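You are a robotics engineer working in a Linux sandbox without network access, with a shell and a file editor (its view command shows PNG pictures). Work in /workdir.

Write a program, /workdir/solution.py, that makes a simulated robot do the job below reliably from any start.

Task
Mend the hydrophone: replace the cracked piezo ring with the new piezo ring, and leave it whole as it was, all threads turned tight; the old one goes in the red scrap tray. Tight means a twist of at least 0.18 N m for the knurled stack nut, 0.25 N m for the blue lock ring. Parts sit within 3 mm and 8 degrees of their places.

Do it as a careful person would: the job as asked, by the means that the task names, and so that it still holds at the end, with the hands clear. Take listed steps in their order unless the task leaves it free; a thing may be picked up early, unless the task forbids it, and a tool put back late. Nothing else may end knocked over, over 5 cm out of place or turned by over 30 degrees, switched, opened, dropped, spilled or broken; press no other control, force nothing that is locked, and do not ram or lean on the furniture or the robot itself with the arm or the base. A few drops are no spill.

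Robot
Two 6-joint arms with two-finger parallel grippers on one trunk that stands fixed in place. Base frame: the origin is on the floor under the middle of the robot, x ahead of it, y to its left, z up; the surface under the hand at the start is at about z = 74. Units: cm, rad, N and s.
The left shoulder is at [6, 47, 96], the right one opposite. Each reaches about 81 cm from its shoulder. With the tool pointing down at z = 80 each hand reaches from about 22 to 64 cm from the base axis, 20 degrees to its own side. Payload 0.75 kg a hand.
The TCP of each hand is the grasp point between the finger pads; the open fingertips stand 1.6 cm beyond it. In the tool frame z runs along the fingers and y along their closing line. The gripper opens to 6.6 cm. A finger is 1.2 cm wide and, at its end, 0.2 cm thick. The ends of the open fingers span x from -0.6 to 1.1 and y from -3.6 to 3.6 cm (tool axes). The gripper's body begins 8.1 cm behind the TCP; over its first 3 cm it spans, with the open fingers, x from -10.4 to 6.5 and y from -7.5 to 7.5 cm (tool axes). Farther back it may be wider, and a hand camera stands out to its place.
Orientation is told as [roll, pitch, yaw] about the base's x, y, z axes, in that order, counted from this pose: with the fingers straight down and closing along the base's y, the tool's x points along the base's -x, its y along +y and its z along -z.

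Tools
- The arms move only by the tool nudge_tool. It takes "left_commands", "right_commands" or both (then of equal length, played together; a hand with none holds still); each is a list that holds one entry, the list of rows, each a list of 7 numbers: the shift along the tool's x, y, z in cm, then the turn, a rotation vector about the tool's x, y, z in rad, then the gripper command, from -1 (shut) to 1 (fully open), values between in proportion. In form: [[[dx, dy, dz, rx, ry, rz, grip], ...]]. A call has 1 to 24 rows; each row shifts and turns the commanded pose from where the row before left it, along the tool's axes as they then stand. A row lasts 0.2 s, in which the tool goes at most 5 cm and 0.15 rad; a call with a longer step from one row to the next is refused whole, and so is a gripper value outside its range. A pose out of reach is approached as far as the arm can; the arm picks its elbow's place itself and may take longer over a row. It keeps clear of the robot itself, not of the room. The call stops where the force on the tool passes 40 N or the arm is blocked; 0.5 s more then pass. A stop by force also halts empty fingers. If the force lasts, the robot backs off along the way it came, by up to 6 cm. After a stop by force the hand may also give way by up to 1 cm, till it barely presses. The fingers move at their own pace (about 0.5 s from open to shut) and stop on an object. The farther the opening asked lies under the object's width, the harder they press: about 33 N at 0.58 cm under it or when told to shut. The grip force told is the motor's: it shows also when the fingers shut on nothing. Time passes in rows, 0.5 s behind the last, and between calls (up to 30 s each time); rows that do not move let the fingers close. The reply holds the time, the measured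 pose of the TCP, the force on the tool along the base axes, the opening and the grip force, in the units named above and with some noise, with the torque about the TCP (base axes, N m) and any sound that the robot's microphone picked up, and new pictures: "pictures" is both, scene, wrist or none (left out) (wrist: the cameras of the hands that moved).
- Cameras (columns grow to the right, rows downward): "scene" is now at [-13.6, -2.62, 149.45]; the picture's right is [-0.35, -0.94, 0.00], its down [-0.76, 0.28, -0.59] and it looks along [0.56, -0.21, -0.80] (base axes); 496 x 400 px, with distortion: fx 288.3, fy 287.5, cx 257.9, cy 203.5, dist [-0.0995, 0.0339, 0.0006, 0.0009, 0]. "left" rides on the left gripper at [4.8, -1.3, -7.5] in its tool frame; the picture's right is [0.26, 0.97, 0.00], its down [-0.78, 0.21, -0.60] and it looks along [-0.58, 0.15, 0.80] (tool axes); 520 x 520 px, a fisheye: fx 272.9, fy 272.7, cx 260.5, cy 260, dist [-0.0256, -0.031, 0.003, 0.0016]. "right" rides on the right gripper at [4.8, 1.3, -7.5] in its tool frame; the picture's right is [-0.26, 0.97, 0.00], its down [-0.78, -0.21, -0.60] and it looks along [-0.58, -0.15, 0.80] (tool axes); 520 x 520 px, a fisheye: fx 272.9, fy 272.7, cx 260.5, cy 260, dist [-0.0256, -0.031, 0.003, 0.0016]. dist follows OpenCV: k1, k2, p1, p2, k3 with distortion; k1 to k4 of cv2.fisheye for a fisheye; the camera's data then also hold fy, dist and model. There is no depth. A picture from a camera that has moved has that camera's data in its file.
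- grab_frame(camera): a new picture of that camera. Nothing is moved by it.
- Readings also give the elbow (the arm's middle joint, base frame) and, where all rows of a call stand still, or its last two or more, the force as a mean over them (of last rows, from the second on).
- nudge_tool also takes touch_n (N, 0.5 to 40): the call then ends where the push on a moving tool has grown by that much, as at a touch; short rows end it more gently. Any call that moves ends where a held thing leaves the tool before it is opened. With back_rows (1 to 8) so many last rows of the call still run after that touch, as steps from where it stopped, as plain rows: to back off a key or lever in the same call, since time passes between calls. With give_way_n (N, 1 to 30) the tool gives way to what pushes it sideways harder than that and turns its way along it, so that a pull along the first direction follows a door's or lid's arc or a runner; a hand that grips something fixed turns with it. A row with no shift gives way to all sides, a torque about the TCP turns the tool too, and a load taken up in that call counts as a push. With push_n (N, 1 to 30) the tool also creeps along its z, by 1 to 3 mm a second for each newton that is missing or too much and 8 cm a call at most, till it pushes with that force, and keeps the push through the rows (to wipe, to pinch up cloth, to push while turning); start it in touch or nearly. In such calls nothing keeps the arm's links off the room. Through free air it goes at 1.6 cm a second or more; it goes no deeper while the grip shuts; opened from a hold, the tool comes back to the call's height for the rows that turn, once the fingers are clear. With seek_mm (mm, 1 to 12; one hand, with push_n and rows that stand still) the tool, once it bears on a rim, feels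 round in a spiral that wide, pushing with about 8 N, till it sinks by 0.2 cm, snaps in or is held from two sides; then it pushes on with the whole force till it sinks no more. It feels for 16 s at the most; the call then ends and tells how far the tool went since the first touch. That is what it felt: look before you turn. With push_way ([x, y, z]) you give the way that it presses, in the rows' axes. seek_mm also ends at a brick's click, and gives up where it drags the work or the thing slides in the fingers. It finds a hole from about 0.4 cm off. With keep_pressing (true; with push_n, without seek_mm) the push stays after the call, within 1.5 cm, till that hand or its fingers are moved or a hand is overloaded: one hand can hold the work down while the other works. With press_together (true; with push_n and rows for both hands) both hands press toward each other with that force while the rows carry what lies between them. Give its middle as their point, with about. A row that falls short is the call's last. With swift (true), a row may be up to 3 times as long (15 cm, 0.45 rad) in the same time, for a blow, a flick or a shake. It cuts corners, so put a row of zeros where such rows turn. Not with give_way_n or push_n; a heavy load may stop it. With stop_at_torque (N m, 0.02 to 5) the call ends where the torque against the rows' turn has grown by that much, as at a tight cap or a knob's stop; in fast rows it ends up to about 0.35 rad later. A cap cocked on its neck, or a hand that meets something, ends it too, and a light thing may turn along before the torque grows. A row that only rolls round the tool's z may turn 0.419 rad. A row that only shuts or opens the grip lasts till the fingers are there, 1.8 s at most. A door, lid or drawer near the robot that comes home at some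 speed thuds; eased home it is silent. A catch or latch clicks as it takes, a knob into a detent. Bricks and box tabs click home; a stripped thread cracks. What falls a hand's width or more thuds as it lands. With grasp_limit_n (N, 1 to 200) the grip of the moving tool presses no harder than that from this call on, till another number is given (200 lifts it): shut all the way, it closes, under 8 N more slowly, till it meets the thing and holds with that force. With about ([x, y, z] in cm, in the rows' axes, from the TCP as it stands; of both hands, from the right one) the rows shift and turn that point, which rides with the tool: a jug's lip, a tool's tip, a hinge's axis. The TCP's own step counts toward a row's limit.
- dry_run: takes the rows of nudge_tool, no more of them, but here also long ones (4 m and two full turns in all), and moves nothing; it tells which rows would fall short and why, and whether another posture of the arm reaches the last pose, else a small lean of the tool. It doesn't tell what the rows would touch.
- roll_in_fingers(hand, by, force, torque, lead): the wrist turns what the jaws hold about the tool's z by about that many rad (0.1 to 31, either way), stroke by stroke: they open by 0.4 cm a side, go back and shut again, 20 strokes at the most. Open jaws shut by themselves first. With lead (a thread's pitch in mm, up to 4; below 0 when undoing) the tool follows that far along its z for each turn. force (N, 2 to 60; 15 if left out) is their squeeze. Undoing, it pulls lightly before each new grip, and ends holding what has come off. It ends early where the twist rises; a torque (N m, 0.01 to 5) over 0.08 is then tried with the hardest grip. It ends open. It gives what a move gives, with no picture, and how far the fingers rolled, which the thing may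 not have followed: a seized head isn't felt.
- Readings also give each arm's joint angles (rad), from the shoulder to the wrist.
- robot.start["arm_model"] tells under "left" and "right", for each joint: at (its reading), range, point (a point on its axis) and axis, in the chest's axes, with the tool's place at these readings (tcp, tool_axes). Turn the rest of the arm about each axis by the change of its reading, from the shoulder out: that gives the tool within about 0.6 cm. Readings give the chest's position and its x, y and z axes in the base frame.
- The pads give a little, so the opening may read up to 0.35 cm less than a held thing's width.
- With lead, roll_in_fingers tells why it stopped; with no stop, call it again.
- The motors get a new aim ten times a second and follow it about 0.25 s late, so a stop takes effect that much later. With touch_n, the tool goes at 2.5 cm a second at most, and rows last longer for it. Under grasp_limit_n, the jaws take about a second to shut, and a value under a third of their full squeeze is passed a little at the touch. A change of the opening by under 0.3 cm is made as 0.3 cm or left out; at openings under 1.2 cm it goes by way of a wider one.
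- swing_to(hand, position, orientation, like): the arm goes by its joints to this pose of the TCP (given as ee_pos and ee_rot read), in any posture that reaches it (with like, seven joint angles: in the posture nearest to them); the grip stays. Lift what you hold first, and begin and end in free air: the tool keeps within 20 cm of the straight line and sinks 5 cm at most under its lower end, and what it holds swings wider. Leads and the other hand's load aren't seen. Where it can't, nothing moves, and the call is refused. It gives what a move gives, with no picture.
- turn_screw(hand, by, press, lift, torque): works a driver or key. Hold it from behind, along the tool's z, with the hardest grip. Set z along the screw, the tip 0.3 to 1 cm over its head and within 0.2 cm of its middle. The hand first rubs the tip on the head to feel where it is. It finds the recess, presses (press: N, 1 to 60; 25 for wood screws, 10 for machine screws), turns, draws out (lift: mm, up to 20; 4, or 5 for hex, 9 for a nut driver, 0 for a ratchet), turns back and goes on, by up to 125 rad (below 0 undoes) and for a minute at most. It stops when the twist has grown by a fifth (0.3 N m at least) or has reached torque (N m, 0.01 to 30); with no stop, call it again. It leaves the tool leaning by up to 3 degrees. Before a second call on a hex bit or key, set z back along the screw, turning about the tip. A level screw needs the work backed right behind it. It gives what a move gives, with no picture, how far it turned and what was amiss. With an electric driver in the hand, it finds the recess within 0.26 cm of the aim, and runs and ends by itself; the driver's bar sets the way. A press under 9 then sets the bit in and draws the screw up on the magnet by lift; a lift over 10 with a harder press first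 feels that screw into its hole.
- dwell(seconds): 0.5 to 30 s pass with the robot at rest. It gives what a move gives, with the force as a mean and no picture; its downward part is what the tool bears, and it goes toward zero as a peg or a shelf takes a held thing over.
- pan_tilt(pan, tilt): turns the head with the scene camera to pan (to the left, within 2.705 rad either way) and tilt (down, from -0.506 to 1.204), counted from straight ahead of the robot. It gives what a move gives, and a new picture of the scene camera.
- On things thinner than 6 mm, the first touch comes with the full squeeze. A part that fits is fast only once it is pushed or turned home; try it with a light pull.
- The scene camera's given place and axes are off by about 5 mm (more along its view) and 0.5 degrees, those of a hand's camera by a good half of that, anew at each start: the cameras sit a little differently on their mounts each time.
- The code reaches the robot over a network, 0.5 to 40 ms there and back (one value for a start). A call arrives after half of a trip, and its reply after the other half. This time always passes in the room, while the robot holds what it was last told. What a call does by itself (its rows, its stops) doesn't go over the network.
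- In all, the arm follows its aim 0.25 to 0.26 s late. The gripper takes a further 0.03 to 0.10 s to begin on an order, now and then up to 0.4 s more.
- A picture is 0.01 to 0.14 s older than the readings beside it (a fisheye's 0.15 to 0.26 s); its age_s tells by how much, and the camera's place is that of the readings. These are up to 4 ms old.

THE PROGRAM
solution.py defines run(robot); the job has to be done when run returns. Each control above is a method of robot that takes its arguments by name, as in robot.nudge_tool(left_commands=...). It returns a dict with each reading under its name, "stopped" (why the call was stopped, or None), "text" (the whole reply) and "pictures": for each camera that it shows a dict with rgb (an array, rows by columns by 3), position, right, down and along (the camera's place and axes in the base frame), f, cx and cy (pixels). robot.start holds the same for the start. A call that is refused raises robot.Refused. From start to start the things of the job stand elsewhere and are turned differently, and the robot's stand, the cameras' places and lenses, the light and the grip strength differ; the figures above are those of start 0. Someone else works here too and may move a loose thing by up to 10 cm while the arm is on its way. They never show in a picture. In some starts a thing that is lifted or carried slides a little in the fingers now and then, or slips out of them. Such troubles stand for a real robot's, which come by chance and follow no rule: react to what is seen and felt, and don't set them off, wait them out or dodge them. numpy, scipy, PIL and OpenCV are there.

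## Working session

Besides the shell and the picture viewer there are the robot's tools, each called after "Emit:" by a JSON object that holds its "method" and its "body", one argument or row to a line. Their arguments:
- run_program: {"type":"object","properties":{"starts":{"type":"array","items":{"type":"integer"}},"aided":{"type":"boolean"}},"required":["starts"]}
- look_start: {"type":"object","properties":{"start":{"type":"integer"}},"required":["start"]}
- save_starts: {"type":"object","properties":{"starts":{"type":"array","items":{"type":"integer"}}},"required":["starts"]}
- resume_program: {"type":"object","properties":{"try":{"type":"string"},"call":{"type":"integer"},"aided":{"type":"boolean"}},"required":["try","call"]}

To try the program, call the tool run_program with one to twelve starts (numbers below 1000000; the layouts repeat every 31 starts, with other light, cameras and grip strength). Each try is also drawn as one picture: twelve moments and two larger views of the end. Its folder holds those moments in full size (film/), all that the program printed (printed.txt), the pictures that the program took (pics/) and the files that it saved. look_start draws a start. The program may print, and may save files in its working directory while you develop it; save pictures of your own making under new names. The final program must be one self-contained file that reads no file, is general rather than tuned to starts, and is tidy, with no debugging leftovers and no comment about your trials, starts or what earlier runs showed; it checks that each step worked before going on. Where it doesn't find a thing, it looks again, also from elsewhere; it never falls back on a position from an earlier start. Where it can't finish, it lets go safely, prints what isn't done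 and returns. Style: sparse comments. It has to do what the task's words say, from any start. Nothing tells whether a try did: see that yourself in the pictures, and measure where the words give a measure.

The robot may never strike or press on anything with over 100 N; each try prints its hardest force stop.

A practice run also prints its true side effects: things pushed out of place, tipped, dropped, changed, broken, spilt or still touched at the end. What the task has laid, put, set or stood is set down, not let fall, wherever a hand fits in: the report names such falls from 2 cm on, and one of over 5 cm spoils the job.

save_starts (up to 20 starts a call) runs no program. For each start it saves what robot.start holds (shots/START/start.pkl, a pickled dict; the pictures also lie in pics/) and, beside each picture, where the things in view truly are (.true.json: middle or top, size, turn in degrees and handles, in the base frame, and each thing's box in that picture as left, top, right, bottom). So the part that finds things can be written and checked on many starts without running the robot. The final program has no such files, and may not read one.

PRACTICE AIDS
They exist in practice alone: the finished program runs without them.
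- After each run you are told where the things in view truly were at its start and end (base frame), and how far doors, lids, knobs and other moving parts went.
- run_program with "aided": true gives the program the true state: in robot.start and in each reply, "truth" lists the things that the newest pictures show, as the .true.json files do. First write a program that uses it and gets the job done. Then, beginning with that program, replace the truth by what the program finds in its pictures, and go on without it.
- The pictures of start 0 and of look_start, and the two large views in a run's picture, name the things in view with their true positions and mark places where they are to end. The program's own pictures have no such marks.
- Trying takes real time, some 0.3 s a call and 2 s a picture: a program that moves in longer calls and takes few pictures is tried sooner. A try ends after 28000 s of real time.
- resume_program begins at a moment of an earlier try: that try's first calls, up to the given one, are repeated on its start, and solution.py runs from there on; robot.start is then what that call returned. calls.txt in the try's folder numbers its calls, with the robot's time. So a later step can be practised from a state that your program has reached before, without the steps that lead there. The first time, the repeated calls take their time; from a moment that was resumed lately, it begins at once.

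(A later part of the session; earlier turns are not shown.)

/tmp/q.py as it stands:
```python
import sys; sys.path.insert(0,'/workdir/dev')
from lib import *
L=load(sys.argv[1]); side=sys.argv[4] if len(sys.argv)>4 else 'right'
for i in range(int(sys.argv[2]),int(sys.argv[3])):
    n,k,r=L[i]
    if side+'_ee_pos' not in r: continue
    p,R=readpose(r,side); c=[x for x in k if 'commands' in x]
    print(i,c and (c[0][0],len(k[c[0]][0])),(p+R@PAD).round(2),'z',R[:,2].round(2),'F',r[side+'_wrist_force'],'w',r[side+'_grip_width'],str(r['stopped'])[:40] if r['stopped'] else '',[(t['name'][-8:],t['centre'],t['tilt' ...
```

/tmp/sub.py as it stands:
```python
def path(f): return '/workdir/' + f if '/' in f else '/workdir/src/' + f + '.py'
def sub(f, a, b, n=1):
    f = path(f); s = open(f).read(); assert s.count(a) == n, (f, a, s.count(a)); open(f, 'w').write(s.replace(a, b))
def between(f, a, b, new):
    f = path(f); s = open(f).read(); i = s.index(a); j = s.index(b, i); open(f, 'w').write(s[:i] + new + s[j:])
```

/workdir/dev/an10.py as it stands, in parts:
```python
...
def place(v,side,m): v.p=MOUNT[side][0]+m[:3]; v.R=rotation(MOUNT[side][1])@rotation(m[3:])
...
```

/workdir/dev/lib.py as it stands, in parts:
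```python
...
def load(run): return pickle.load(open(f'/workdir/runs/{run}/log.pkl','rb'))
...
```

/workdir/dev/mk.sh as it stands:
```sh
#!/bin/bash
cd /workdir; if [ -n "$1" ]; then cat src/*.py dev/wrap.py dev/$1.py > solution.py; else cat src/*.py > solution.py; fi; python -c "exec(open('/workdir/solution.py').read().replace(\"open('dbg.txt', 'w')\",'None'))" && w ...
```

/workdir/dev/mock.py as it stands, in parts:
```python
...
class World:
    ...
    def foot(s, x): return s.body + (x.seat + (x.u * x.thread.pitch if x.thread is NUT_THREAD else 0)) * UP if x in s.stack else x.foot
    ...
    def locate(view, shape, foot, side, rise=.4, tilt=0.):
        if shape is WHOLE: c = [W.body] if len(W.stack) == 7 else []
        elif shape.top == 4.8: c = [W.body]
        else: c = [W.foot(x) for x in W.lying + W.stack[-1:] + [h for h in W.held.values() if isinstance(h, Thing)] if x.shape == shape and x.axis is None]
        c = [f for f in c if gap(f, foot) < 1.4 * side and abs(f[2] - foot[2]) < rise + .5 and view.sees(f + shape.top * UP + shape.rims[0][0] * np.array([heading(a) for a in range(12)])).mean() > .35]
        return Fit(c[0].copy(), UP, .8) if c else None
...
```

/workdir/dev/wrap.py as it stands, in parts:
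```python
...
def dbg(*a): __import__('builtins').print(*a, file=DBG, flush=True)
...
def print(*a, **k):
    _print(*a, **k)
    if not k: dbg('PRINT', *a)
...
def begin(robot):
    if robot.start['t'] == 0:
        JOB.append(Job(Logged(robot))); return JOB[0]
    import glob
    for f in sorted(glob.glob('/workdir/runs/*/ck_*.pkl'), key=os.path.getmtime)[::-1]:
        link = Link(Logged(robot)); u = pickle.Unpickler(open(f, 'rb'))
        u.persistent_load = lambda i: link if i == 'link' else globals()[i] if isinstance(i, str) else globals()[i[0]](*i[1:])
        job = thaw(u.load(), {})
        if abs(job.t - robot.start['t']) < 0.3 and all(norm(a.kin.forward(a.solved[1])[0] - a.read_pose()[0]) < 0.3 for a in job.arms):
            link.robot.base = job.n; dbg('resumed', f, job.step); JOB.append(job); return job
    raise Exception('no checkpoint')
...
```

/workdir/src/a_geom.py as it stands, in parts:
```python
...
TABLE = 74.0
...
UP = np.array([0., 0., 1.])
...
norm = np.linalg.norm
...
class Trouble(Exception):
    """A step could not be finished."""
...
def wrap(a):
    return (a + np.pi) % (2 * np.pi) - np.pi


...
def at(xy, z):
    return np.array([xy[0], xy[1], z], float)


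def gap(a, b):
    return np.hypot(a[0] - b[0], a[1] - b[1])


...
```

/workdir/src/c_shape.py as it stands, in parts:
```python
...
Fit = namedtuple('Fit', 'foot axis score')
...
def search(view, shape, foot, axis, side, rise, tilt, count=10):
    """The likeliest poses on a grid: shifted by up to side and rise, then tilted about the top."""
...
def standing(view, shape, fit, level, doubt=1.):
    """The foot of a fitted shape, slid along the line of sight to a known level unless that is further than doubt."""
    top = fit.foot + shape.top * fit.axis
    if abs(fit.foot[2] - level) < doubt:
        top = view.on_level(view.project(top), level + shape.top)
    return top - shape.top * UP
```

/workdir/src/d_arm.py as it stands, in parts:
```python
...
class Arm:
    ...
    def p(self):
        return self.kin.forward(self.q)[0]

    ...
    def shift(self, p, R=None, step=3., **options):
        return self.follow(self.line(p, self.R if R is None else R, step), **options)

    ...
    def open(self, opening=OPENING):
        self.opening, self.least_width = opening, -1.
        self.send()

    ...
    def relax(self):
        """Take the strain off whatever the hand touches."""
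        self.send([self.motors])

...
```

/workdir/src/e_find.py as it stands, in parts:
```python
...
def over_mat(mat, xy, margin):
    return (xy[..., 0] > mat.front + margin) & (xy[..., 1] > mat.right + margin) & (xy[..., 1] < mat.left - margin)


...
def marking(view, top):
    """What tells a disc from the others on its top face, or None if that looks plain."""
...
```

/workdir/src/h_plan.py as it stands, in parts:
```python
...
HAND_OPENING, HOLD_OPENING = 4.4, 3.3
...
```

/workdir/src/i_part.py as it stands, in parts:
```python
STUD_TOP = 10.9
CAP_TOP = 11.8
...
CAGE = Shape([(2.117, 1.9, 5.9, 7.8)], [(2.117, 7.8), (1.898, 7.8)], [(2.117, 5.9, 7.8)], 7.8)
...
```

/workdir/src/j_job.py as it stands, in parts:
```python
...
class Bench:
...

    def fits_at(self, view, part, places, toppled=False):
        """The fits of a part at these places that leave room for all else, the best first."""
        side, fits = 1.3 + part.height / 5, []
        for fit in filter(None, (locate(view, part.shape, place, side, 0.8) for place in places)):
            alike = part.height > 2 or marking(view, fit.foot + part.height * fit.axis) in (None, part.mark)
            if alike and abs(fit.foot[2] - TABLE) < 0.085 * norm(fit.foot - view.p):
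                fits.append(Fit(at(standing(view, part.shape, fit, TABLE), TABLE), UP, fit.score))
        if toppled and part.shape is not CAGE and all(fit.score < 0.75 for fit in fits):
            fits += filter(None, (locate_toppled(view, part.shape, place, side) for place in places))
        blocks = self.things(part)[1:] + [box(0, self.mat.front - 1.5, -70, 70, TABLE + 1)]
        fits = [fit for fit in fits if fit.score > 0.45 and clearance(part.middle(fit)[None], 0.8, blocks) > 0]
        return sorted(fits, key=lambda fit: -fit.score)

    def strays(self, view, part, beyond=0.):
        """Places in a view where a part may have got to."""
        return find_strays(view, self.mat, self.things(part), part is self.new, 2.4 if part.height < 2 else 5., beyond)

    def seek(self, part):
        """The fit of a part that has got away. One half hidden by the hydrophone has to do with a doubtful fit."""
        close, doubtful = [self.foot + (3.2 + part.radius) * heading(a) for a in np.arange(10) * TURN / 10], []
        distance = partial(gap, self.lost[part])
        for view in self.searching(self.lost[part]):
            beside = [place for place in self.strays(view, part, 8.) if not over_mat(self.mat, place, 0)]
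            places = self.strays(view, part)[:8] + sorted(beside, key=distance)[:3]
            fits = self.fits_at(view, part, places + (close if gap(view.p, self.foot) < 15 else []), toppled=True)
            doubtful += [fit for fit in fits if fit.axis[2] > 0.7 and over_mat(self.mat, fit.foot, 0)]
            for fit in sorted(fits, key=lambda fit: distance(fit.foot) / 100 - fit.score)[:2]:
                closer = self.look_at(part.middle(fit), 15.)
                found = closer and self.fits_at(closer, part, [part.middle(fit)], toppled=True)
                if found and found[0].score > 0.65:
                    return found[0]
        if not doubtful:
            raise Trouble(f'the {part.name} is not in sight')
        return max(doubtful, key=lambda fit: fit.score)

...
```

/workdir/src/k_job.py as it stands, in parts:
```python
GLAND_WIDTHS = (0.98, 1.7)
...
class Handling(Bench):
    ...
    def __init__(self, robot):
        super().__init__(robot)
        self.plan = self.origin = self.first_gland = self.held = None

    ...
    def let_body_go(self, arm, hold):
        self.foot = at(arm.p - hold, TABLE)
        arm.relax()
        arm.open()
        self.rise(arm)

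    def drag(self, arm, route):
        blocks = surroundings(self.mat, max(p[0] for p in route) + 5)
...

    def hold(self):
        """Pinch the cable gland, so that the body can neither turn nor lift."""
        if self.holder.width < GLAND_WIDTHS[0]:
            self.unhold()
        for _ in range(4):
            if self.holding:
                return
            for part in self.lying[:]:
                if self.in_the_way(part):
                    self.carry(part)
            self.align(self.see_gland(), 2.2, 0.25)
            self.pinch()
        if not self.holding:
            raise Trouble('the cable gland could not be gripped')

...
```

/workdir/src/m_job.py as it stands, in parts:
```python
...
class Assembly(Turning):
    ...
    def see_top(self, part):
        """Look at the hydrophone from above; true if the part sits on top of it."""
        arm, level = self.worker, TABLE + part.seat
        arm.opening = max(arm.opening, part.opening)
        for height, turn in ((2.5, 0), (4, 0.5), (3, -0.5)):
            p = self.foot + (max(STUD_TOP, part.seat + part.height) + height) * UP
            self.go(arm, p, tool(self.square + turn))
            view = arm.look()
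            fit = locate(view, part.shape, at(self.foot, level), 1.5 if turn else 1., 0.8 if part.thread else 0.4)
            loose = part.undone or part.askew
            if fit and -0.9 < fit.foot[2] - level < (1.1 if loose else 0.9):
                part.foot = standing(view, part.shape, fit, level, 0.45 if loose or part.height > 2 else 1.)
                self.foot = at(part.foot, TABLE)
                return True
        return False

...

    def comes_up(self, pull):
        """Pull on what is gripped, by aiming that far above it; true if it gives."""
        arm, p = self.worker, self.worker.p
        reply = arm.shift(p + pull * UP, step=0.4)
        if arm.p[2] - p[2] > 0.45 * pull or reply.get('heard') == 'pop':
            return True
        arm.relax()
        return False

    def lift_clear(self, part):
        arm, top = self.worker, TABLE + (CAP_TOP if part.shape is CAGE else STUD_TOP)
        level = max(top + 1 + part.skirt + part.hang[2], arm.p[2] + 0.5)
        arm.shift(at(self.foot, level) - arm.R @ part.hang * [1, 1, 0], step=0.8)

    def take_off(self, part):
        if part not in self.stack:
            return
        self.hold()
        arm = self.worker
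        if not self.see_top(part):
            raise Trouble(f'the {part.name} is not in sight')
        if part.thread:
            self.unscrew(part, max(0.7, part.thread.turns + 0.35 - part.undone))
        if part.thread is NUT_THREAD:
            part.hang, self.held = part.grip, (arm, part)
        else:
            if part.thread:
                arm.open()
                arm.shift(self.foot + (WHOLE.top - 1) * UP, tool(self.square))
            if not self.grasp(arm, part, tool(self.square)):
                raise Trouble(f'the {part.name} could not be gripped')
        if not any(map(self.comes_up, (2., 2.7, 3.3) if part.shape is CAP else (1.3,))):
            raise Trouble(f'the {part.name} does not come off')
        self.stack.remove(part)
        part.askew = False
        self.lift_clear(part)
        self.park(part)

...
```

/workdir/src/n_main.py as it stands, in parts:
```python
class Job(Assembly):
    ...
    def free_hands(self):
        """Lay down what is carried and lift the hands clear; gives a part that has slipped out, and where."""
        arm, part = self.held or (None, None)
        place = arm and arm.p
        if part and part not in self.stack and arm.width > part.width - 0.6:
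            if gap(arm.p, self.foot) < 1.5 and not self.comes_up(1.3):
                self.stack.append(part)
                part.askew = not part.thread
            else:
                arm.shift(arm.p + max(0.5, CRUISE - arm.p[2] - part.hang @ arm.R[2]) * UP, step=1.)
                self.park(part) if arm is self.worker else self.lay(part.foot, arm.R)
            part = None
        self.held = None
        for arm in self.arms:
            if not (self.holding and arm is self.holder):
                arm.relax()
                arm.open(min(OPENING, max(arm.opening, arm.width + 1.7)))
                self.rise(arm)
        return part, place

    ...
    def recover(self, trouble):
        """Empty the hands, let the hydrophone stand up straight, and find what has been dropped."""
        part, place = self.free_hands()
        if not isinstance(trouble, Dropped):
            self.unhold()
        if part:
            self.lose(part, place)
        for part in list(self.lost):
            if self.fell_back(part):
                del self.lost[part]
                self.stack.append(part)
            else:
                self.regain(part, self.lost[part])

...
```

```bash
cd /workdir; ls runs | tail -30; cat > /tmp/s1.py <<'E'
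import glob,re,numpy as np
rows=[]
for f in sorted(glob.glob('/workdir/runs/0[34]*/dbg.txt')):
    L=open(f).read().split('\n')
    for i,l in enumerate(L):
        if 'comes_up' in l and 'True' in l:
            for k in range(i+1,i+3):
                m=re.search(r'shift #(\d+) to \[(.*?)\] off \[(.*?)\] F \[(.*?)\]',L[k])
                if m:
                    off=np.array(m.group(3).split(),float); F=np.array(m.group(4).replace(',',' ').split(),float)
                    rows.append((off[2],F[2],f.split('/')[-2],m.group(1),l.split()[1])); break
rows.sort()
print(len(rows)); print(*rows[:12],sep='\n'); print(np.percentile([r[0] for r in rows],[1,5,50,95,99]))
E
python /tmp/s1.py; cat dev/mock.py | head -330
```

```text
041_start1
041_start34
041_start35
041_start36
041_start37
041_start38
041_start40
041_start41
041_start45
041_start8
042_start35
042_start36
042_start37
042_start38
042_start39
042_start43
042_start46
042_start47
042_start49
042_start50
043_start62
043_start64
043_start65
043_start68
043_start69
043_start71
043_start72
043_start75
043_start76
043_start79
432
(np.float64(-0.9), np.float64(-5.9), '041_start1', '328', '1.1')
(np.float64(-0.78), np.float64(-14.3), '038_start7', '333', '1.1')
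(np.float64(-0.76), np.float64(-7.0), '043_start64', '333', '1.1')
(np.float64(-0.56), np.float64(-3.4), '038_start2', '281', '1.3')
(np.float64(-0.52), np.float64(-4.8), '042_start46', '107', '1.3')
(np.float64(-0.5), np.float64(-3.5), '040_start42', '219', '1.3')
(np.float64(-0.5), np.float64(-3.1), '042_start47', '171', '1.3')
(np.float64(-0.49), np.float64(-4.4), '043_start69', '131', '1.3')
(np.float64(-0.45), np.float64(-4.1), '041_start41', '135', '1.3')
(np.float64(-0.39), np.float64(-3.7), '040_start18', '176', '1.3')
(np.float64(-0.38), np.float64(-4.7), '039_start11', '212', '1.3')
(np.float64(-0.37), np.float64(-3.9), '043_start69', '145', '2.0')
[-0.5138 -0.33   -0.07    0.2     0.3369]
"""Kinematic stand-in for the simulator: checks planning, reach, code paths and hand clearances."""
from lib import *
import lib, time, traceback
G = lib.__dict__
NAMES = [p.name for p in hydrophone()]
TOPPLE = float(os.environ.get('TOPPLE', 0))
class Refused(Exception): pass
class Thing:
    def __init__(s, part, foot=None): s.name, s.shape, s.h, s.w, s.seat, s.thread, s.r = part.name, part.shape, part.height, part.width, part.seat, part.thread, part.radius; s.foot, s.u, s.fast = foot, 0., True; s.axis = None
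class World:
    Refused = Refused
    def __init__(s, S, body, gland, ring, tray, seed, drops=0., moves=0.):
        s.S, s.rng, s.drops, s.moves = S, np.random.default_rng(seed), drops, moves
        s.body, s.gland, s.tray = at(body, TABLE), gland, tray; s.home = s.body.copy()
        s.stack = [Thing(p) for p in hydrophone()]; s.new = Thing(piezo('new piezo ring', None), at(ring, TABLE)); s.lying = [s.new]
        s.cracked = s.stack[2 * (seed % 2)]; s.t = 0.; s.n = 0; s.notes = {}; s.touch = 0
        s.K = {a: Kinematics(S, a) for a in ('left', 'right')}; s.q = {a: joints(s.K[a], S, a) for a in s.K}
        s.cmd = {a: readpose(S, a) for a in s.K}; s.w = {a: 6.6 for a in s.K}; s.held = {a: None for a in s.K}; s.F = {a: 0. for a in s.K}; s.T = dict(s.F)
        s.mat = find_mat(View(S['pictures']['scene'])) or Mat(24, -36, 20); s.start = s.reply(None, {c: S['pictures'][c] for c in S['pictures']}); s.start['arm_model'] = S['arm_model']
    def note(s, key, v):
        if round(float(v), 2) < s.notes.get(key, (9, 0))[0]: s.notes[key] = (round(float(v), 2), s.n, '>'.join([f.name for f in traceback.extract_stack() if '/src' in f.filename and f.name not in ('run', 'attempt', 'open_up', 'close_up', 'send', 'call', 'follow')][-5:]) if v < -.25 else '')
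    def pad(s, a): return s.K[a].forward(s.q[a])
    def reply(s, stopped, pics=None):
        r = {'t': s.t, 'stopped': stopped, 'text': '', 'pictures': pics or {}, 'chest axes': s.S['chest axes'], 'chest position': s.S['chest position']}
        for a, K in s.K.items():
            p, R = s.pad(a); full = np.zeros(7); full[K.used] = s.q[a]
            r.update({a + '_ee_pos': p - R @ PAD, a + '_ee_rot': Rotation.from_matrix(R @ DOWN.T).as_euler('xyz'), a + '_joint angles': full, a + '_grip_width': s.w[a], a + '_wrist_force': [0, 0, s.F[a]], a + '_ft_torque': [0, 0, s.T[a]]})
        return r
    def foot(s, x): return s.body + (x.seat + (x.u * x.thread.pitch if x.thread is NUT_THREAD else 0)) * UP if x in s.stack else x.foot
    def pan_tilt(s, **k): s.t += 2; return s.reply(None, {'scene': s.S['pictures']['scene']})
    def shut(s, a):
        p, R = s.pad(a); top = s.stack[-1] if s.stack else None
        if gap(p, s.body + 3.5 * heading(s.gland)) < 1.1 and p[2] < 76.5: s.held[a], s.w[a] = 'gland', 1.5; return
        if top and top.shape is CAGE and gap(p, s.body) < 1 and 78 < p[2] < 80.3: s.held[a], s.w[a] = 'ring', 5.6; s.rel = s.body - p; return
        if gap(p, s.body) < 1 and 77 < p[2] < 78.1: s.held[a], s.w[a] = 'body', 5.1; s.rel = s.body - p; return
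        for x in s.lying + s.stack[-1:]:
            f = s.foot(x)
            if x.axis is not None:
                if norm(p - f - x.r * UP) < 1.1 and abs(R[:, 1] @ x.axis) < .2:
                    s.held[a], s.w[a], x.hang, x.own, x.fast = x, x.w, (f + x.r * UP - p) @ R, x.axis @ R, False; s.lying.remove(x); return
            elif gap(p, f) < .8 and f[2] - .1 < p[2] < f[2] + x.h:
                s.held[a], s.w[a], x.hang, x.foot = x, x.w, (f - p) @ R, f
                if x in s.lying: s.lying.remove(x)
                elif not x.thread is NUT_THREAD: s.stack.remove(x); x.fast = x.shape is CAP or (x.thread and x.u < x.thread.turns)
                if not x.thread and x.shape is not CAP or f[2] < 75: x.fast = False
                return
        s.w[a] = 0.
    def level(s): return (s.stack[-1].seat + s.stack[-1].h) if s.stack else 5.5
    def release(s, a, fall=False):
        x, s.held[a] = s.held[a], None
        if not isinstance(x, Thing) or x in s.stack: return
        if x.axis is not None and not fall:
            axis = s.pad(a)[1] @ x.own; s.note('fall', -(x.foot[2] - TABLE - x.r * norm(axis[:2]) - x.h / 2 * abs(axis[2]))); x.foot = at(x.foot, TABLE); s.lying.append(x)
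            x.axis = None if axis[2] > .95 or x.h < 2 and abs(axis[2]) > .6 else unit(axis * [1, 1, 0]); s.notes['TIPPED'] = (-1, x.name, s.notes.get('TIPPED', (0, 0, ''))[2] + 'uL'[x.axis is not None])
        elif gap(x.foot, s.body) < .4:
            x.seat = 4.8 if x.h > 2 else s.level(); s.stack.append(x)
            if x.thread and not x.fast: x.u = x.thread.turns
        else:
            if not fall: s.note('fall', -(x.foot[2] - TABLE))
            x.foot = at(x.foot + (s.rng.normal(0, 2.5, 3) if fall else 0), TABLE + .4 * (clearance(at(x.foot, TABLE)[None], 0, [tray_block(s.tray)]) <= 0)); s.lying.append(x)
            s.apart(x)
            if fall and x.shape is not CAGE: x.axis = heading(s.rng.uniform(0, 7)) if s.rng.random() < TOPPLE and x.foot[2] == TABLE else None
    def apart(s, x):
        for _ in range(6):
            for c, r in [(y.foot, y.r) for y in s.lying if y is not x] + [(s.body, 2.6)] + [(s.body + 3.4 * heading(s.gland), .8)] * (x.h > 1.2):
                if gap(x.foot, c) < r + x.r: x.foot = at(c, x.foot[2]) + (r + x.r + .02) * unit((x.foot - c) * [1, 1, 0])
    def nudge_tool(s, pictures=None, stop_at_torque=None, swift=False, grasp_limit_n=None, **k):
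        (key, (rows,)), = k.items(); a = key.split('_')[0]; o = 'left' if a == 'right' else 'right'; stopped = None; s.n += 1; t0 = s.t
        assert 1 <= len(rows) <= 24
        for row in rows:
            assert norm(row[:3]) <= (15 if swift else 5) and norm(row[3:6]) <= (.45 if swift else .15), row
            s.t += .2; want = (row[6] + 1) * 3.3
            if want < .1 and s.held[a] is None and s.w[a] > 0: s.shut(a)
            elif want > s.w[a] or s.held[a] is None: s.release(a); s.w[a] = want
            P, R = s.cmd[a]; P, R = P + R @ row[:3], R @ rotation(row[3:6]); s.cmd[a] = P, R
            p0, R0 = s.pad(a); qc = s.K[a].inverse(P + R @ PAD, R, s.q[a])[0] - SAG; p, R = s.K[a].forward(np.clip(s.q[a], qc - PLAY, qc + PLAY)); x = s.held[a]; dyaw = rotvec(R @ R0.T)[2]; z = p[2]; s.T[a] = -.1 * np.sign(dyaw) if abs(dyaw) > .005 else s.T[a]
            th = s.stack[-1] if x == 'ring' and s.held[o] == 'gland' else x if isinstance(x, Thing) and x.thread is NUT_THREAD else None
            if th is not None and th not in s.stack and gap(th.foot, s.body) < .4 and th.foot[2] < TABLE + 10.8 and dyaw < -.05: th.seat, th.u = s.level(), th.thread.turns - .001; s.stack.append(th)
            if th in s.stack:
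                th.u += dyaw / TURN; p[2] = p0[2]; th.fast = True
                if th.u < 0: s.T[a] = .1 - th.u * TURN * 2; stopped = 'torque' if stop_at_torque and dyaw < 0 else None
                if th.u > th.thread.turns - .02:
                    th.u, th.fast = min(th.u, th.thread.turns), False
                    if th is x and z > p0[2] + .2: s.stack.remove(th); p[2] = z
            elif x in ('ring', 'body'): p[2] = p0[2]; s.body = at(p + s.rel, TABLE); s.gland += dyaw; [s.apart(y) for y in s.lying]; s.note('drag', clearance(np.array([s.body + 3.6 * heading(s.gland), s.body]), np.array([.6, 2.6]), [tray_block(s.tray)] + [post(y.foot, y.r, 75) for y in s.lying]))
            elif x == 'gland': p = p0
            elif x is not None:
                f = p + R @ x.hang; over = gap(f, s.body) < .5
                floor = TABLE + ((4.8 if x.h > 2 else s.level() + .6 * (x.thread is not None)) if over else .4 * (clearance(at(f, TABLE)[None], 0, [tray_block(s.tray)]) <= 0))
                if x.axis is not None: axis = R @ x.own; floor = TABLE + x.r * norm(axis[:2]) + x.h / 2 * abs(axis[2])
                if x.shape is CAP and over and f[2] < floor - 1.5: x.fast = True
                if x.fast and f[2] > floor + (1.2 if x.shape is CAP else 99): x.fast = False
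                p[2] += floor - f[2] if f[2] < floor or x.fast else 0
            s.F[a] = 12 * (p[2] - z)
            q, miss = s.K[a].inverse(p, R, s.q[a]); s.q[a] = q
            if miss > .05 or s.K[a].room(q) < 0: s.note('reach', min(-miss, s.K[a].room(q)))
            c, r = hand_balls(p, R, s.w[a]); s.note('room', clearance(c, r, surroundings(s.mat, 62)))
            c2, r2 = hand_balls(*s.pad(o), s.w[o]); s.note('hands', (norm(c[:, None] - c2, axis=-1) - r[:, None] - r2).min())
            s.note('table', (c[:, 2] - r).min() - TABLE + .3)
            things = [post(y.foot, y.r, TABLE + (y.h if y.axis is None else 2 * y.r)) for y in s.lying if gap(y.foot, p) > 1.2 + 1.5 * (y.axis is not None)] + tray_walls(s.tray)
            top = s.stack[-1] if s.stack else None; whole = [post(s.body, 2.6, 78.8), post(s.body, 2.1 if top and top.h > 2 else 1.4, TABLE + (top.seat + top.h if top and top.h > 2 else 10.9))]
            if gap(p, s.body) > 1 and not (p[2] < 80 and gap(p, s.body + 3.3 * heading(s.gland)) < 4): things += whole
            s.note('parts', clearance(c, r, things))
            if isinstance(x, Thing):
                x.foot = p + R @ x.hang
                if gap(x.foot, s.body) > 1: s.note('load', clearance((x.foot + (x.r - .6 * (x.shape is CAGE)) * UP)[None], x.r, things + hand_blocks(*s.pad(o), s.w[o])))
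                if x not in s.stack and x.foot[2] > 77 and s.rng.random() < s.drops: s.release(a, True); s.w[a] = 0.; stopped = 'left the tool'
            elif x is None and s.rng.random() < s.moves:
                y = min(s.lying, key=lambda y: gap(y.foot, p), default=None)
                for _ in range(20 * (y is not None and 3 < gap(y.foot, p) < 15)):
                    f = y.foot + s.rng.uniform(4, 10) * heading(s.rng.uniform(0, 7))
                    if over_mat(s.mat, f, 2) and clearance(f[None], y.r, [tray_block(s.tray)] + body_blocks(s.body) + [post(z.foot, z.r, 80) for z in s.lying if z is not y]) > 1: y.foot = f; s.moves = 0; break
            if stopped: s.cmd[a] = p - R @ PAD, R; break
        s.t += .5; s.touch += (s.t - t0) * any(s.held.values())
        return s.reply(stopped, {a: s.S['pictures'][a]} if pictures else None)
def install(W):
    def locate(view, shape, foot, side, rise=.4, tilt=0.):
        if shape is WHOLE: c = [W.body] if len(W.stack) == 7 else []
        elif shape.top == 4.8: c = [W.body]
        else: c = [W.foot(x) for x in W.lying + W.stack[-1:] + [h for h in W.held.values() if isinstance(h, Thing)] if x.shape == shape and x.axis is None]
        c = [f for f in c if gap(f, foot) < 1.4 * side and abs(f[2] - foot[2]) < rise + .5 and view.sees(f + shape.top * UP + shape.rims[0][0] * np.array([heading(a) for a in range(12)])).mean() > .35]
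        return Fit(c[0].copy(), UP, .8) if c else None
    def locate_toppled(view, shape, place, side):
        return next((Fit(x.foot + x.r * UP - x.h / 2 * x.axis, x.axis, .8) for x in W.lying if x.axis is not None and x.shape == shape and gap(x.foot, place) < 1.4 * side), None)
    def marking(view, top):
        x = min(W.lying, key=lambda x: gap(x.foot, top), default=None)
        return 'cracks' if x is W.cracked else x and {'green insulator': 'green', 'brass electrode': 'brass'}.get(x.name)
    G.update(marking=marking, locate=locate, locate_toppled=locate_toppled, fit_mount=lambda a, v: setattr(a, 'mount_score', 1), find_mat=lambda v: W.mat, find_cage=lambda v, m: W.body.copy(), find_gland=lambda v, f: W.gland % TURN,
             find_tray=lambda v, m: W.tray if v.sees(W.tray.middle[None])[0] else None,
             find_strays=lambda v, m, known, *white: [at(x.foot, TABLE) for x in W.lying if v.sees(x.foot[None] + UP)[0] and clearance(np.linspace(x.foot + .8 * UP, v.p, 120), 0, known) > .5])
    def cracked(j):
        try: ORIG(j)
        except Trouble as t:
            if 'alike' not in str(t): raise
        return j.stack[W.stack.index(W.cracked)]
    Assembly.find_cracked = cracked
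ORIG = Assembly.find_cracked
def layout(s):
    d = {t['name']: t for f in sorted(glob.glob(f'/workdir/shots/{s}/pics/*.true.json')) for t in (lambda T: T if isinstance(T, list) else T.get('things', T))(json.load(open(f))) if 'centre' in t}
    if 'red scrap tray' not in d: d['red scrap tray'] = {'centre': {3: (60.1, -5.8), 11: (62.6, 7.5)}[s % 31], 'yaw': {3: 135, 11: -8}[s % 31]}
    return d['yellow guard cage']['centre'], rad(d['hydrophone body']['yaw'] + 90), d['piezo ring']['centre'], Tray(at(d['red scrap tray']['centre'], TABLE), rad(d['red scrap tray']['yaw']))
def near(p): return min(gap(p, (6, 47)), gap(p, (6, -47)))
def shuffled(seed):
    r = np.random.default_rng(seed); S = start(seed % 20); mat = find_mat(View(S['pictures']['scene']))
    while True:
        f = lambda a, b, m: np.array([r.uniform(a, b), r.uniform(mat.right + m, mat.left - m), TABLE])
        body, ring, tray = f(36, 54, 8), f(31, 63, 2), Tray(f(35, 59, 7), r.uniform(-.5, .5))
        if clearance(body[None], 0, [tray_block(tray)]) > 5 and clearance(ring[None], 0, [tray_block(tray)]) > 4.5 and gap(body, ring) > 9 and abs(body[1]) < 23 and (seed < 200 or near(body) < 60 and near(ring) < 69.5 and near(tray.middle) < 69.5): return S, body, r.uniform(-1.3, 1.5), ring, tray
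def one(s, drops=0., moves=0., loud=False):
    S, *L = (start(s), *layout(s)) if s < 100 else shuffled(s)
    W = World(S, *L, s, drops, moves); install(W); out = []; G['print'] = lambda *a: out.append(' '.join(map(str, a))); t0 = time.time()
    try: G['run'](W)
    except Exception: out.append(traceback.format_exc()[-900:])
    ok = len(W.stack) == 7 and W.new in W.stack and W.cracked in W.lying and clearance(at(W.cracked.foot, TABLE)[None], 0, [tray_block(W.tray)]) <= 0 and all(x.u < -.005 for x in W.stack if x.thread)
    print(s, 'OK ' if ok else 'BAD', 't=%.0f n=%d cpu %.0f' % (W.t, W.n, time.time() - t0), 'back %.1f' % gap(W.body, W.home), {k: v for k, v in W.notes.items() if v[0] < {'fall': -.6, 'hands': .5, 'reach': 0}.get(k, .1)}, *[o.replace('Trying again', 'TA') for i, o in enumerate(out) if 'mended' not in o and 'Not done' not in o and o not in out[:i]], flush=True)
    return W
if __name__ == '__main__':
    for s in eval(sys.argv[1]): one(s, *map(float, sys.argv[2:]))
```

```bash
cd /workdir; cat > /tmp/fix.py <<'E'
exec(open('/tmp/sub.py').read())
between('m_job', '    def comes_up(self, pull):', '    def take_off', '''    def comes_up(self, pull):
        """Pull on what is gripped, by aiming that far above it; true if it gives and the hydrophone stays behind."""
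        arm, above = self.worker, self.worker.p[2] - self.holder.p[2]
        reply = arm.shift(arm.p + pull * UP, step=0.4)
        if arm.p[2] - self.holder.p[2] - above > 0.45 * pull and arm.push > -10 or reply.get('heard') == 'pop':
            return True
        arm.relax()
        return False

    def lift_clear(self, part):
        arm, top = self.worker, TABLE + (CAP_TOP if part.shape is CAGE else STUD_TOP)
        level = max(top + 1 + part.skirt + part.hang[2], arm.p[2] + 0.5)
        arm.shift(at(self.foot, level) - arm.R @ part.hang * [1, 1, 0], step=0.8)
        if arm.p[2] < level - 0.7:
            raise Trouble(f'the {part.name} is caught on the hydrophone')

''')
sub('m_job', '''                part.foot = standing(view, part.shape, fit, level, 0.45 if loose or part.height > 2 else 1.)
''', '''                may_be_off = part.height > 2 or loose and fit.foot[2] > level
                part.foot = standing(view, part.shape, fit, level, 0.45 if may_be_off else 1.)
''')
sub('n_main', 'if gap(arm.p, self.foot) < 1.5 and not self.comes_up(1.3):', 'if arm is self.worker and gap(arm.p, self.foot) < 4 and arm.p[2] > TABLE + 5 and not self.comes_up(1.3):')
sub('n_main', '''        if not isinstance(trouble, Dropped):
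''', '''        if not isinstance(trouble, Dropped) or not self.holds_firmly():
''')
sub('k_job', 'self.plan = self.origin = self.first_gland = self.held = None', 'self.plan = self.origin = self.first_gland = self.held = self.pinched = None')
sub('k_job', '''    def hold(self):
        """Pinch the cable gland, so that the body can neither turn nor lift."""
        if self.holder.width < GLAND_WIDTHS[0]:
''', '''    def holds_firmly(self):
        """True while the holding hand has the cable gland and has not been pulled from its place."""
        arm = self.holder
        return self.holding and arm.width > GLAND_WIDTHS[0] and norm((arm.p - self.pinched) * [1, 1, 3]) < 1.2

    def hold(self):
        """Pinch the cable gland, so that the body can neither turn nor lift."""
        if not self.holds_firmly():
''')
sub('k_job', '''        arm.relax()
        if not self.holding:
            arm.open(HOLD_OPENING)
''', '''        arm.relax()
        self.pinched = arm.p
        if not self.holding:
            arm.open(HOLD_OPENING)
''')
between('j_job', '    def fits_at(', '        if toppled and part.shape', '''    def passes_for(self, view, part, fit):
        """True if a fit may be this part. Look-alikes in the kits beside the mat seem to float or to be sunk."""
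        rise = (fit.foot[2] - TABLE) / norm(fit.foot - view.p)
        if part.height > 2:
            return abs(rise) < 0.085
        strict = part in self.lost and not over_mat(self.mat, fit.foot, 0)
        close = -0.05 < rise < 0.015 and fit.score > 0.75 if strict else abs(rise) < 0.085
        return close and marking(view, fit.foot + part.height * fit.axis) in (None, part.mark)

    def fits_at(self, view, part, places, toppled=False):
        """The fits of a part at these places that leave room for all else, the best first."""
        side = 1.3 + part.height / 5
        fits = filter(None, (locate(view, part.shape, place, side, 0.8) for place in places))
        fits = [Fit(at(standing(view, part.shape, fit, TABLE), TABLE), UP, fit.score)
                for fit in fits if self.passes_for(view, part, fit)]
''')
sub('j_job', '''            beside = [place for place in self.strays(view, part, 8.) if not over_mat(self.mat, place, 0)]
''', '''            beside = [p for p in self.strays(view, part, 8.) if not over_mat(self.mat, p, 0) and distance(p) < 16]
''')
sub('dev/wrap.py', "link.robot.base = job.n; dbg('resumed'", "job.__dict__.setdefault('pinched', job.holder.p); link.robot.base = job.n; dbg('resumed'")
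E
python /tmp/fix.py; grep -n -B12 -A12 "out of reach" runs/043_start69/dbg.txt | cut -c1-200 | head -60; cat dev/mm.sh
```

```text
456-     settle #509 True [-0.36  0.09 -0.26] bias [-0.2  -0.18 -0.22]
457-     shift #510 to [54.46 -7.66 74.75] off [-0.06  0.37  0.38] F [-11.7, -7.9, 6.8] cracked [53.8, -7.6, 75.1] y15 t0 y-10 t0
458-   laid lower piezo ring [54.32 -7.5  74.4 ]
459-   tray Tray(middle=array([54.62, -7.75, 74.  ]), angle=np.float32(0.0)) tray [53.7, -8.1, 75.2] y178 t0
460-     fit #516 h1.4 [54.29 -7.32 74.07] tilt [-0.2  0.2] s 0.84
461-== scrap done #516 t=1008 real 3293 calls 3238 body [35.7, -4.7, 79.5] y-10 t0
462-     fit #518 h7.8 [35.97 -5.74 79.  ] tilt [0.1 2.2] s 0.70
463-     settle #519 True [-0.18 -0.31 -0.18] bias [-0.14  0.04 -0.16]
464-     settle #520 True [-0.27  0.05 -0.16] bias [ 0.05  0.02 -0.11]
465-     settle #521 True [ 0.23 -0.07  0.1 ] bias [-0.03  0.05 -0.14]
466-   grip #522 r [36.11 -5.47 78.7 ] yaw 114 F [3.6, 3.4, 3.9] T [-0.13, -0.03, -0.02] w 5.54
467-     fit #529 h7.8 [36.49 -5.48 78.82] tilt [ 0.4 -0.4] s 0.79
468:PRINT Trying again: the left hand was stopped at [35.7 -5.9 90.3]: out of reach.
469-     fit #537 h7.8 [36.48 -5.45 78.81] tilt [ 0.1 -0.3] s 0.78
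470-     settle #539 True [-0.06  0.04 -0.26] bias [ 0.07 -0.01  0.45]
471-     settle #541 True [-0.15 -0.04  0.06] bias [0.14 0.05 0.17]
472-     settle #542 True [ 0.02 -0.11  0.17] bias [0.13 0.09 0.11]
473-   grip #543 l [36.6  -5.66 78.77] yaw -55 F [-2.4, 4.4, 2.3] T [-0.1, 0.12, -0.02] w 5.58
474-== back done #548 t=1060 real 3394 calls 3337 body [38.4, 9.1, 79.5] y-130 t0
475-== home done #553 t=1065 real 3400 calls 3343 body [38.4, 9.1, 79.5] y-130 t0
476-real 3400 s
477-Mon Dec 28 11:39:52 2026
#!/bin/bash
# mm.sh from to [drops] [moves]
cd /workdir/dev; export OMP_NUM_THREADS=1 OPENBLAS_NUM_THREADS=1
(timeout 560 python mock.py "range($1,$2,2)" $3 $4 > /tmp/m1.txt & timeout 560 python mock.py "range($1+1,$2,2)" $3 $4 > /tmp/m2.txt; wait); cat /tmp/m1.txt /tmp/m2.txt | cut -c1-${W:-330}
```

```bash
cd /workdir; head -30 runs/043_start69/dbg.txt | cut -c1-170 | grep -i -E "gland|plan"; grep -E "gland|plan" runs/043_start69/dbg.txt | head; python /tmp/q.py 043_start69 527 540 left | cut -c1-220; python - <<'E'
import pickle
L=pickle.load(open('/workdir/runs/043_start69/log.pkl','rb'))
for i in range(529,534):
    t=L[i][2]['text']; print(i,[l for l in t.split('\n') if 'reach' in l or 'stop' in l])
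E
```

```text
   plan right [36. -6. 74.] -96 2.0 via [37.4  2.1 74. ] spots [ 43.5  -12.25] [ 47.25 -18.5 ] [ 37.25 -17.25] [ 47.25 -24.75] [ 41.  -23.5] [ 44.75 -29.75] [ 36. -26.] [
   plan right [36. -6. 74.] -96 2.0 via [37.4  2.1 74. ] spots [ 43.5  -12.25] [ 47.25 -18.5 ] [ 37.25 -17.25] [ 47.25 -24.75] [ 41.  -23.5] [ 44.75 -29.75] [ 36. -26.] [ 38.5 -31. ]
   gland 324 body [36.5, -5.6, 79.5] y-128 t0
   gland 82 body [36.3, -4.5, 79.5] y-9 t0
   gland 82 body [36.3, -4.5, 79.5] y-9 t0
527 ('r', 11) [ 29.17  40.04 101.94] z [-0.04  0.03 -1.  ] F [-1.0, -0.4, -0.2] w 3.26  []
528 ('l', 14) [35.41 -5.18 89.32] z [ 0.08 -0.05 -1.  ] F [-6.0, 12.0, -1.4] w 6.56  [('one body', [36.4, -5.8, 79.5], 0), ('ezo ring', [35.9, -5.3, 80.2], 0), ('lectrode', [35.9, -5.4, 81.3], 0), ('ezo ring', [35.8, -5.
529 ('l', 1) [35.55 -5.46 89.85] z [ 0.09 -0.07 -0.99] F [0.6, -1.4, 2.5] w 6.56  [('one body', [36.4, -5.8, 79.5], 0), ('ezo ring', [35.9, -5.3, 80.2], 0), ('ard cage', [35.8, -5.4, 82.7], 0), ('hone cap', [35.9, -5.3, 
530 ('l', 7) [35.49 -5.26 89.93] z [ 0.09 -0.05 -1.  ] F [-2.7, 4.6, 0.2] w 6.56  [('one body', [36.4, -5.8, 79.5], 0), ('ezo ring', [35.9, -5.3, 80.2], 0), ('ard cage', [35.8, -5.4, 82.7], 0), ('hone cap', [35.9, -5.3, 
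531 ('l', 1) [35.48 -5.32 90.15] z [ 0.09 -0.05 -0.99] F [-1.8, 3.0, 2.0] w 6.56  [('one body', [36.4, -5.8, 79.5], 0), ('ezo ring', [35.9, -5.3, 80.2], 0), ('ard cage', [35.8, -5.4, 82.7], 0), ('hone cap', [35.9, -5.3, 
532 ('l', 1) [35.52 -5.41 90.38] z [ 0.09 -0.06 -0.99] F [-1.5, 2.6, 2.2] w 6.56  [('one body', [36.4, -5.8, 79.5], 0), ('ezo ring', [35.9, -5.3, 80.2], 0), ('ard cage', [35.8, -5.4, 82.7], 0), ('hone cap', [35.9, -5.3, 
533 ('r', 1) [35.52 -5.42 90.38] z [ 0.09 -0.06 -0.99] F [-0.4, 2.2, 0.8] w 6.56  [('one body', [36.4, -5.8, 79.5], 0), ('ezo ring', [35.9, -5.3, 80.2], 0), ('ard cage', [35.8, -5.4, 82.7], 0), ('hone cap', [35.9, -5.3, 
534 ('r', 1) [35.51 -5.42 90.39] z [ 0.09 -0.06 -0.99] F [-1.9, 3.2, 0.8] w 6.56  [('one body', [36.4, -5.8, 79.5], 0), ('ezo ring', [35.9, -5.3, 80.2], 0), ('ard cage', [35.8, -5.4, 82.7], 0), ('hone cap', [35.9, -5.3, 
535 ('r', 2) [35.51 -5.43 90.39] z [ 0.09 -0.06 -0.99] F [-1.2, 2.7, 1.3] w 6.56  [('one body', [36.4, -5.8, 79.5], 0), ('ezo ring', [35.9, -5.3, 80.2], 0), ('ard cage', [35.8, -5.4, 82.7], 0), ('hone cap', [35.9, -5.3, 
536 ('l', 3) [36.24 -5.01 89.41] z [ 0.15 -0.18 -0.97] F [7.5, -12.9, 1.0] w 6.56  [('one body', [36.4, -5.8, 79.5], 0), ('ezo ring', [35.9, -5.3, 80.2], 0), ('ard cage', [35.8, -5.4, 82.7], 0), ('hone cap', [35.9, -5.3,
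537 ('l', 1) [36.23 -5.   89.4 ] z [ 0.15 -0.18 -0.97] F [7.3, -13.4, 0.1] w 6.56  [('one body', [36.4, -5.8, 79.5], 0), ('ezo ring', [35.9, -5.3, 80.2], 0), ('ard cage', [35.8, -5.4, 82.7], 0), ('hone cap', [35.9, -5.3,
538 ('l', 6) [36.18 -4.96 86.26] z [ 0.14 -0.18 -0.97] F [-0.1, -0.2, -0.1] w 6.56  [('one body', [36.4, -5.8, 79.5], 0), ('ezo ring', [35.9, -5.3, 80.2], 0), ('ard cage', [35.8, -5.4, 82.7], 0), ('hone cap', [35.9, -5.3
539 ('l', 4) [36.26 -4.91 86.39] z [ 0.15 -0.18 -0.97] F [-3.3, 5.6, -3.1] w 6.56  [('one body', [36.4, -5.8, 79.5], 0), ('ezo ring', [35.9, -5.3, 80.2], 0), ('ard cage', [35.8, -5.4, 82.7], 0), ('hone cap', [35.9, -5.3,
529 []
530 ['left hand out of reach, approached as far as the arm can: row 1 (row 1: the arm is stretched; short by 0.5 cm and 0.0 rad)']
531 []
532 []
533 []
```

```bash
cd /workdir; dev/mm.sh 0 20 0.003 0.01
```

```text
0 OK  t=904 n=580 cpu 16 back 0.0 {} TA: the right hand lost its load at [36.  -8.  86.3]. TA: the right hand lost its load at [ 38.1 -15.4  88.8]. TA: the right hand lost its load at [35.8 -8.  85.1].
2 OK  t=810 n=512 cpu 11 back 0.0 {} TA: the right hand lost its load at [36.4 -5.8 88.9].
4 OK  t=877 n=572 cpu 14 back 0.1 {'hands': (0.32, 330, '')} TA: the right hand lost its load at [ 33.7 -27.2  89.1]. TA: the right hand lost its load at [31.5 -2.9 88.8]. TA: the right hand lost its load at [ 38.7 -26.   89. ].
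6 OK  t=869 n=562 cpu 23 back 0.0 {'parts': (-3.5, 192, 'take_off>park>lay>shift'), 'load': (-0.68, 192, 'take_off>park>lay>shift')} TA: the right hand lost its load at [35.  -1.  87.2]. TA: the right hand lost its load at [35. -1. 82.]. TA: the right hand lost its load at [35.  -1.  80.3].
8 OK  t=801 n=502 cpu 15 back 0.0 {}
10 OK  t=924 n=594 cpu 19 back 0.0 {'load': (0.02, 472, '')} TA: the right hand lost its load at [36.4 -4.9 87. ]. TA: the right hand lost its load at [ 39.2 -11.6  95. ]. TA: the right hand lost its load at [36.  -8.  92.1]. TA: the right hand lost its load at [41.3 -8.5 95. ].
12 OK  t=757 n=486 cpu 13 back 0.0 {'room': (-0.07, 65, '')}
14 OK  t=769 n=490 cpu 15 back 0.0 {} TA: the right hand lost its load at [37.6 -3.7 88.9].
16 OK  t=849 n=526 cpu 20 back 0.0 {} TA: the right hand lost its load at [41.  -6.  86.6].
18 OK  t=841 n=536 cpu 16 back 0.0 {'load': (0.02, 259, '')} TA: the right hand lost its load at [ 41.7 -27.   88.8]. TA: the right hand lost its load at [ 46.4 -27.6  88.9]. TA: the right hand lost its load at [ 38.3 -11.7  86.7].
1 OK  t=756 n=470 cpu 10 back 0.0 {} TA: the right hand lost its load at [45.1 -9.1 87.9].
3 OK  t=741 n=475 cpu 9 back 0.0 {'room': (-2.45, 74, 'pick>grasp>close_on>land>settle')} TA: the right hand lost its load at [ 41.  -12.   83.8]. TA: the right hand lost its load at [ 53.3 -17.   95.1].
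5 OK  t=726 n=455 cpu 9 back 0.0 {} TA: the right hand lost its load at [ 41.  -17.3  83.6].
7 OK  t=705 n=440 cpu 11 back 0.0 {}
9 OK  t=753 n=471 cpu 16 back 0.1 {'parts': (0.04, 146, ''), 'load': (-0.02, 341, '')}
11 OK  t=666 n=420 cpu 13 back 0.0 {'room': (-1.35, 390, 'clear_away>scrap>carry>lay>shift'), 'hands': (-0.5, 315, 'put_on>tighten>stroke>land>settle')}
13 OK  t=677 n=432 cpu 12 back 0.0 {} TA: the right hand lost its load at [ 40.  -13.   88.9]. TA: the right hand lost its load at [ 41.  -24.8  81. ].
15 OK  t=659 n=421 cpu 13 back 0.1 {'parts': (-3.95, 171, 'take_off>park>lay>shift'), 'room': (-0.1, 207, ''), 'load': (-0.13, 170, '')}
17 OK  t=815 n=519 cpu 20 back 0.0 {} TA: the right hand lost its load at [32.3 -2.5 89. ]. TA: the right hand lost its load at [ 37.  -14.   83.8].
19 OK  t=766 n=477 cpu 15 back 0.0 {} TA: the right hand lost its load at [ 37.  -14.   83.8].
```

```bash
cd /workdir; cp -r src old/src_1155; dev/mk.sh g4
```

```text
2228 solution.py
```

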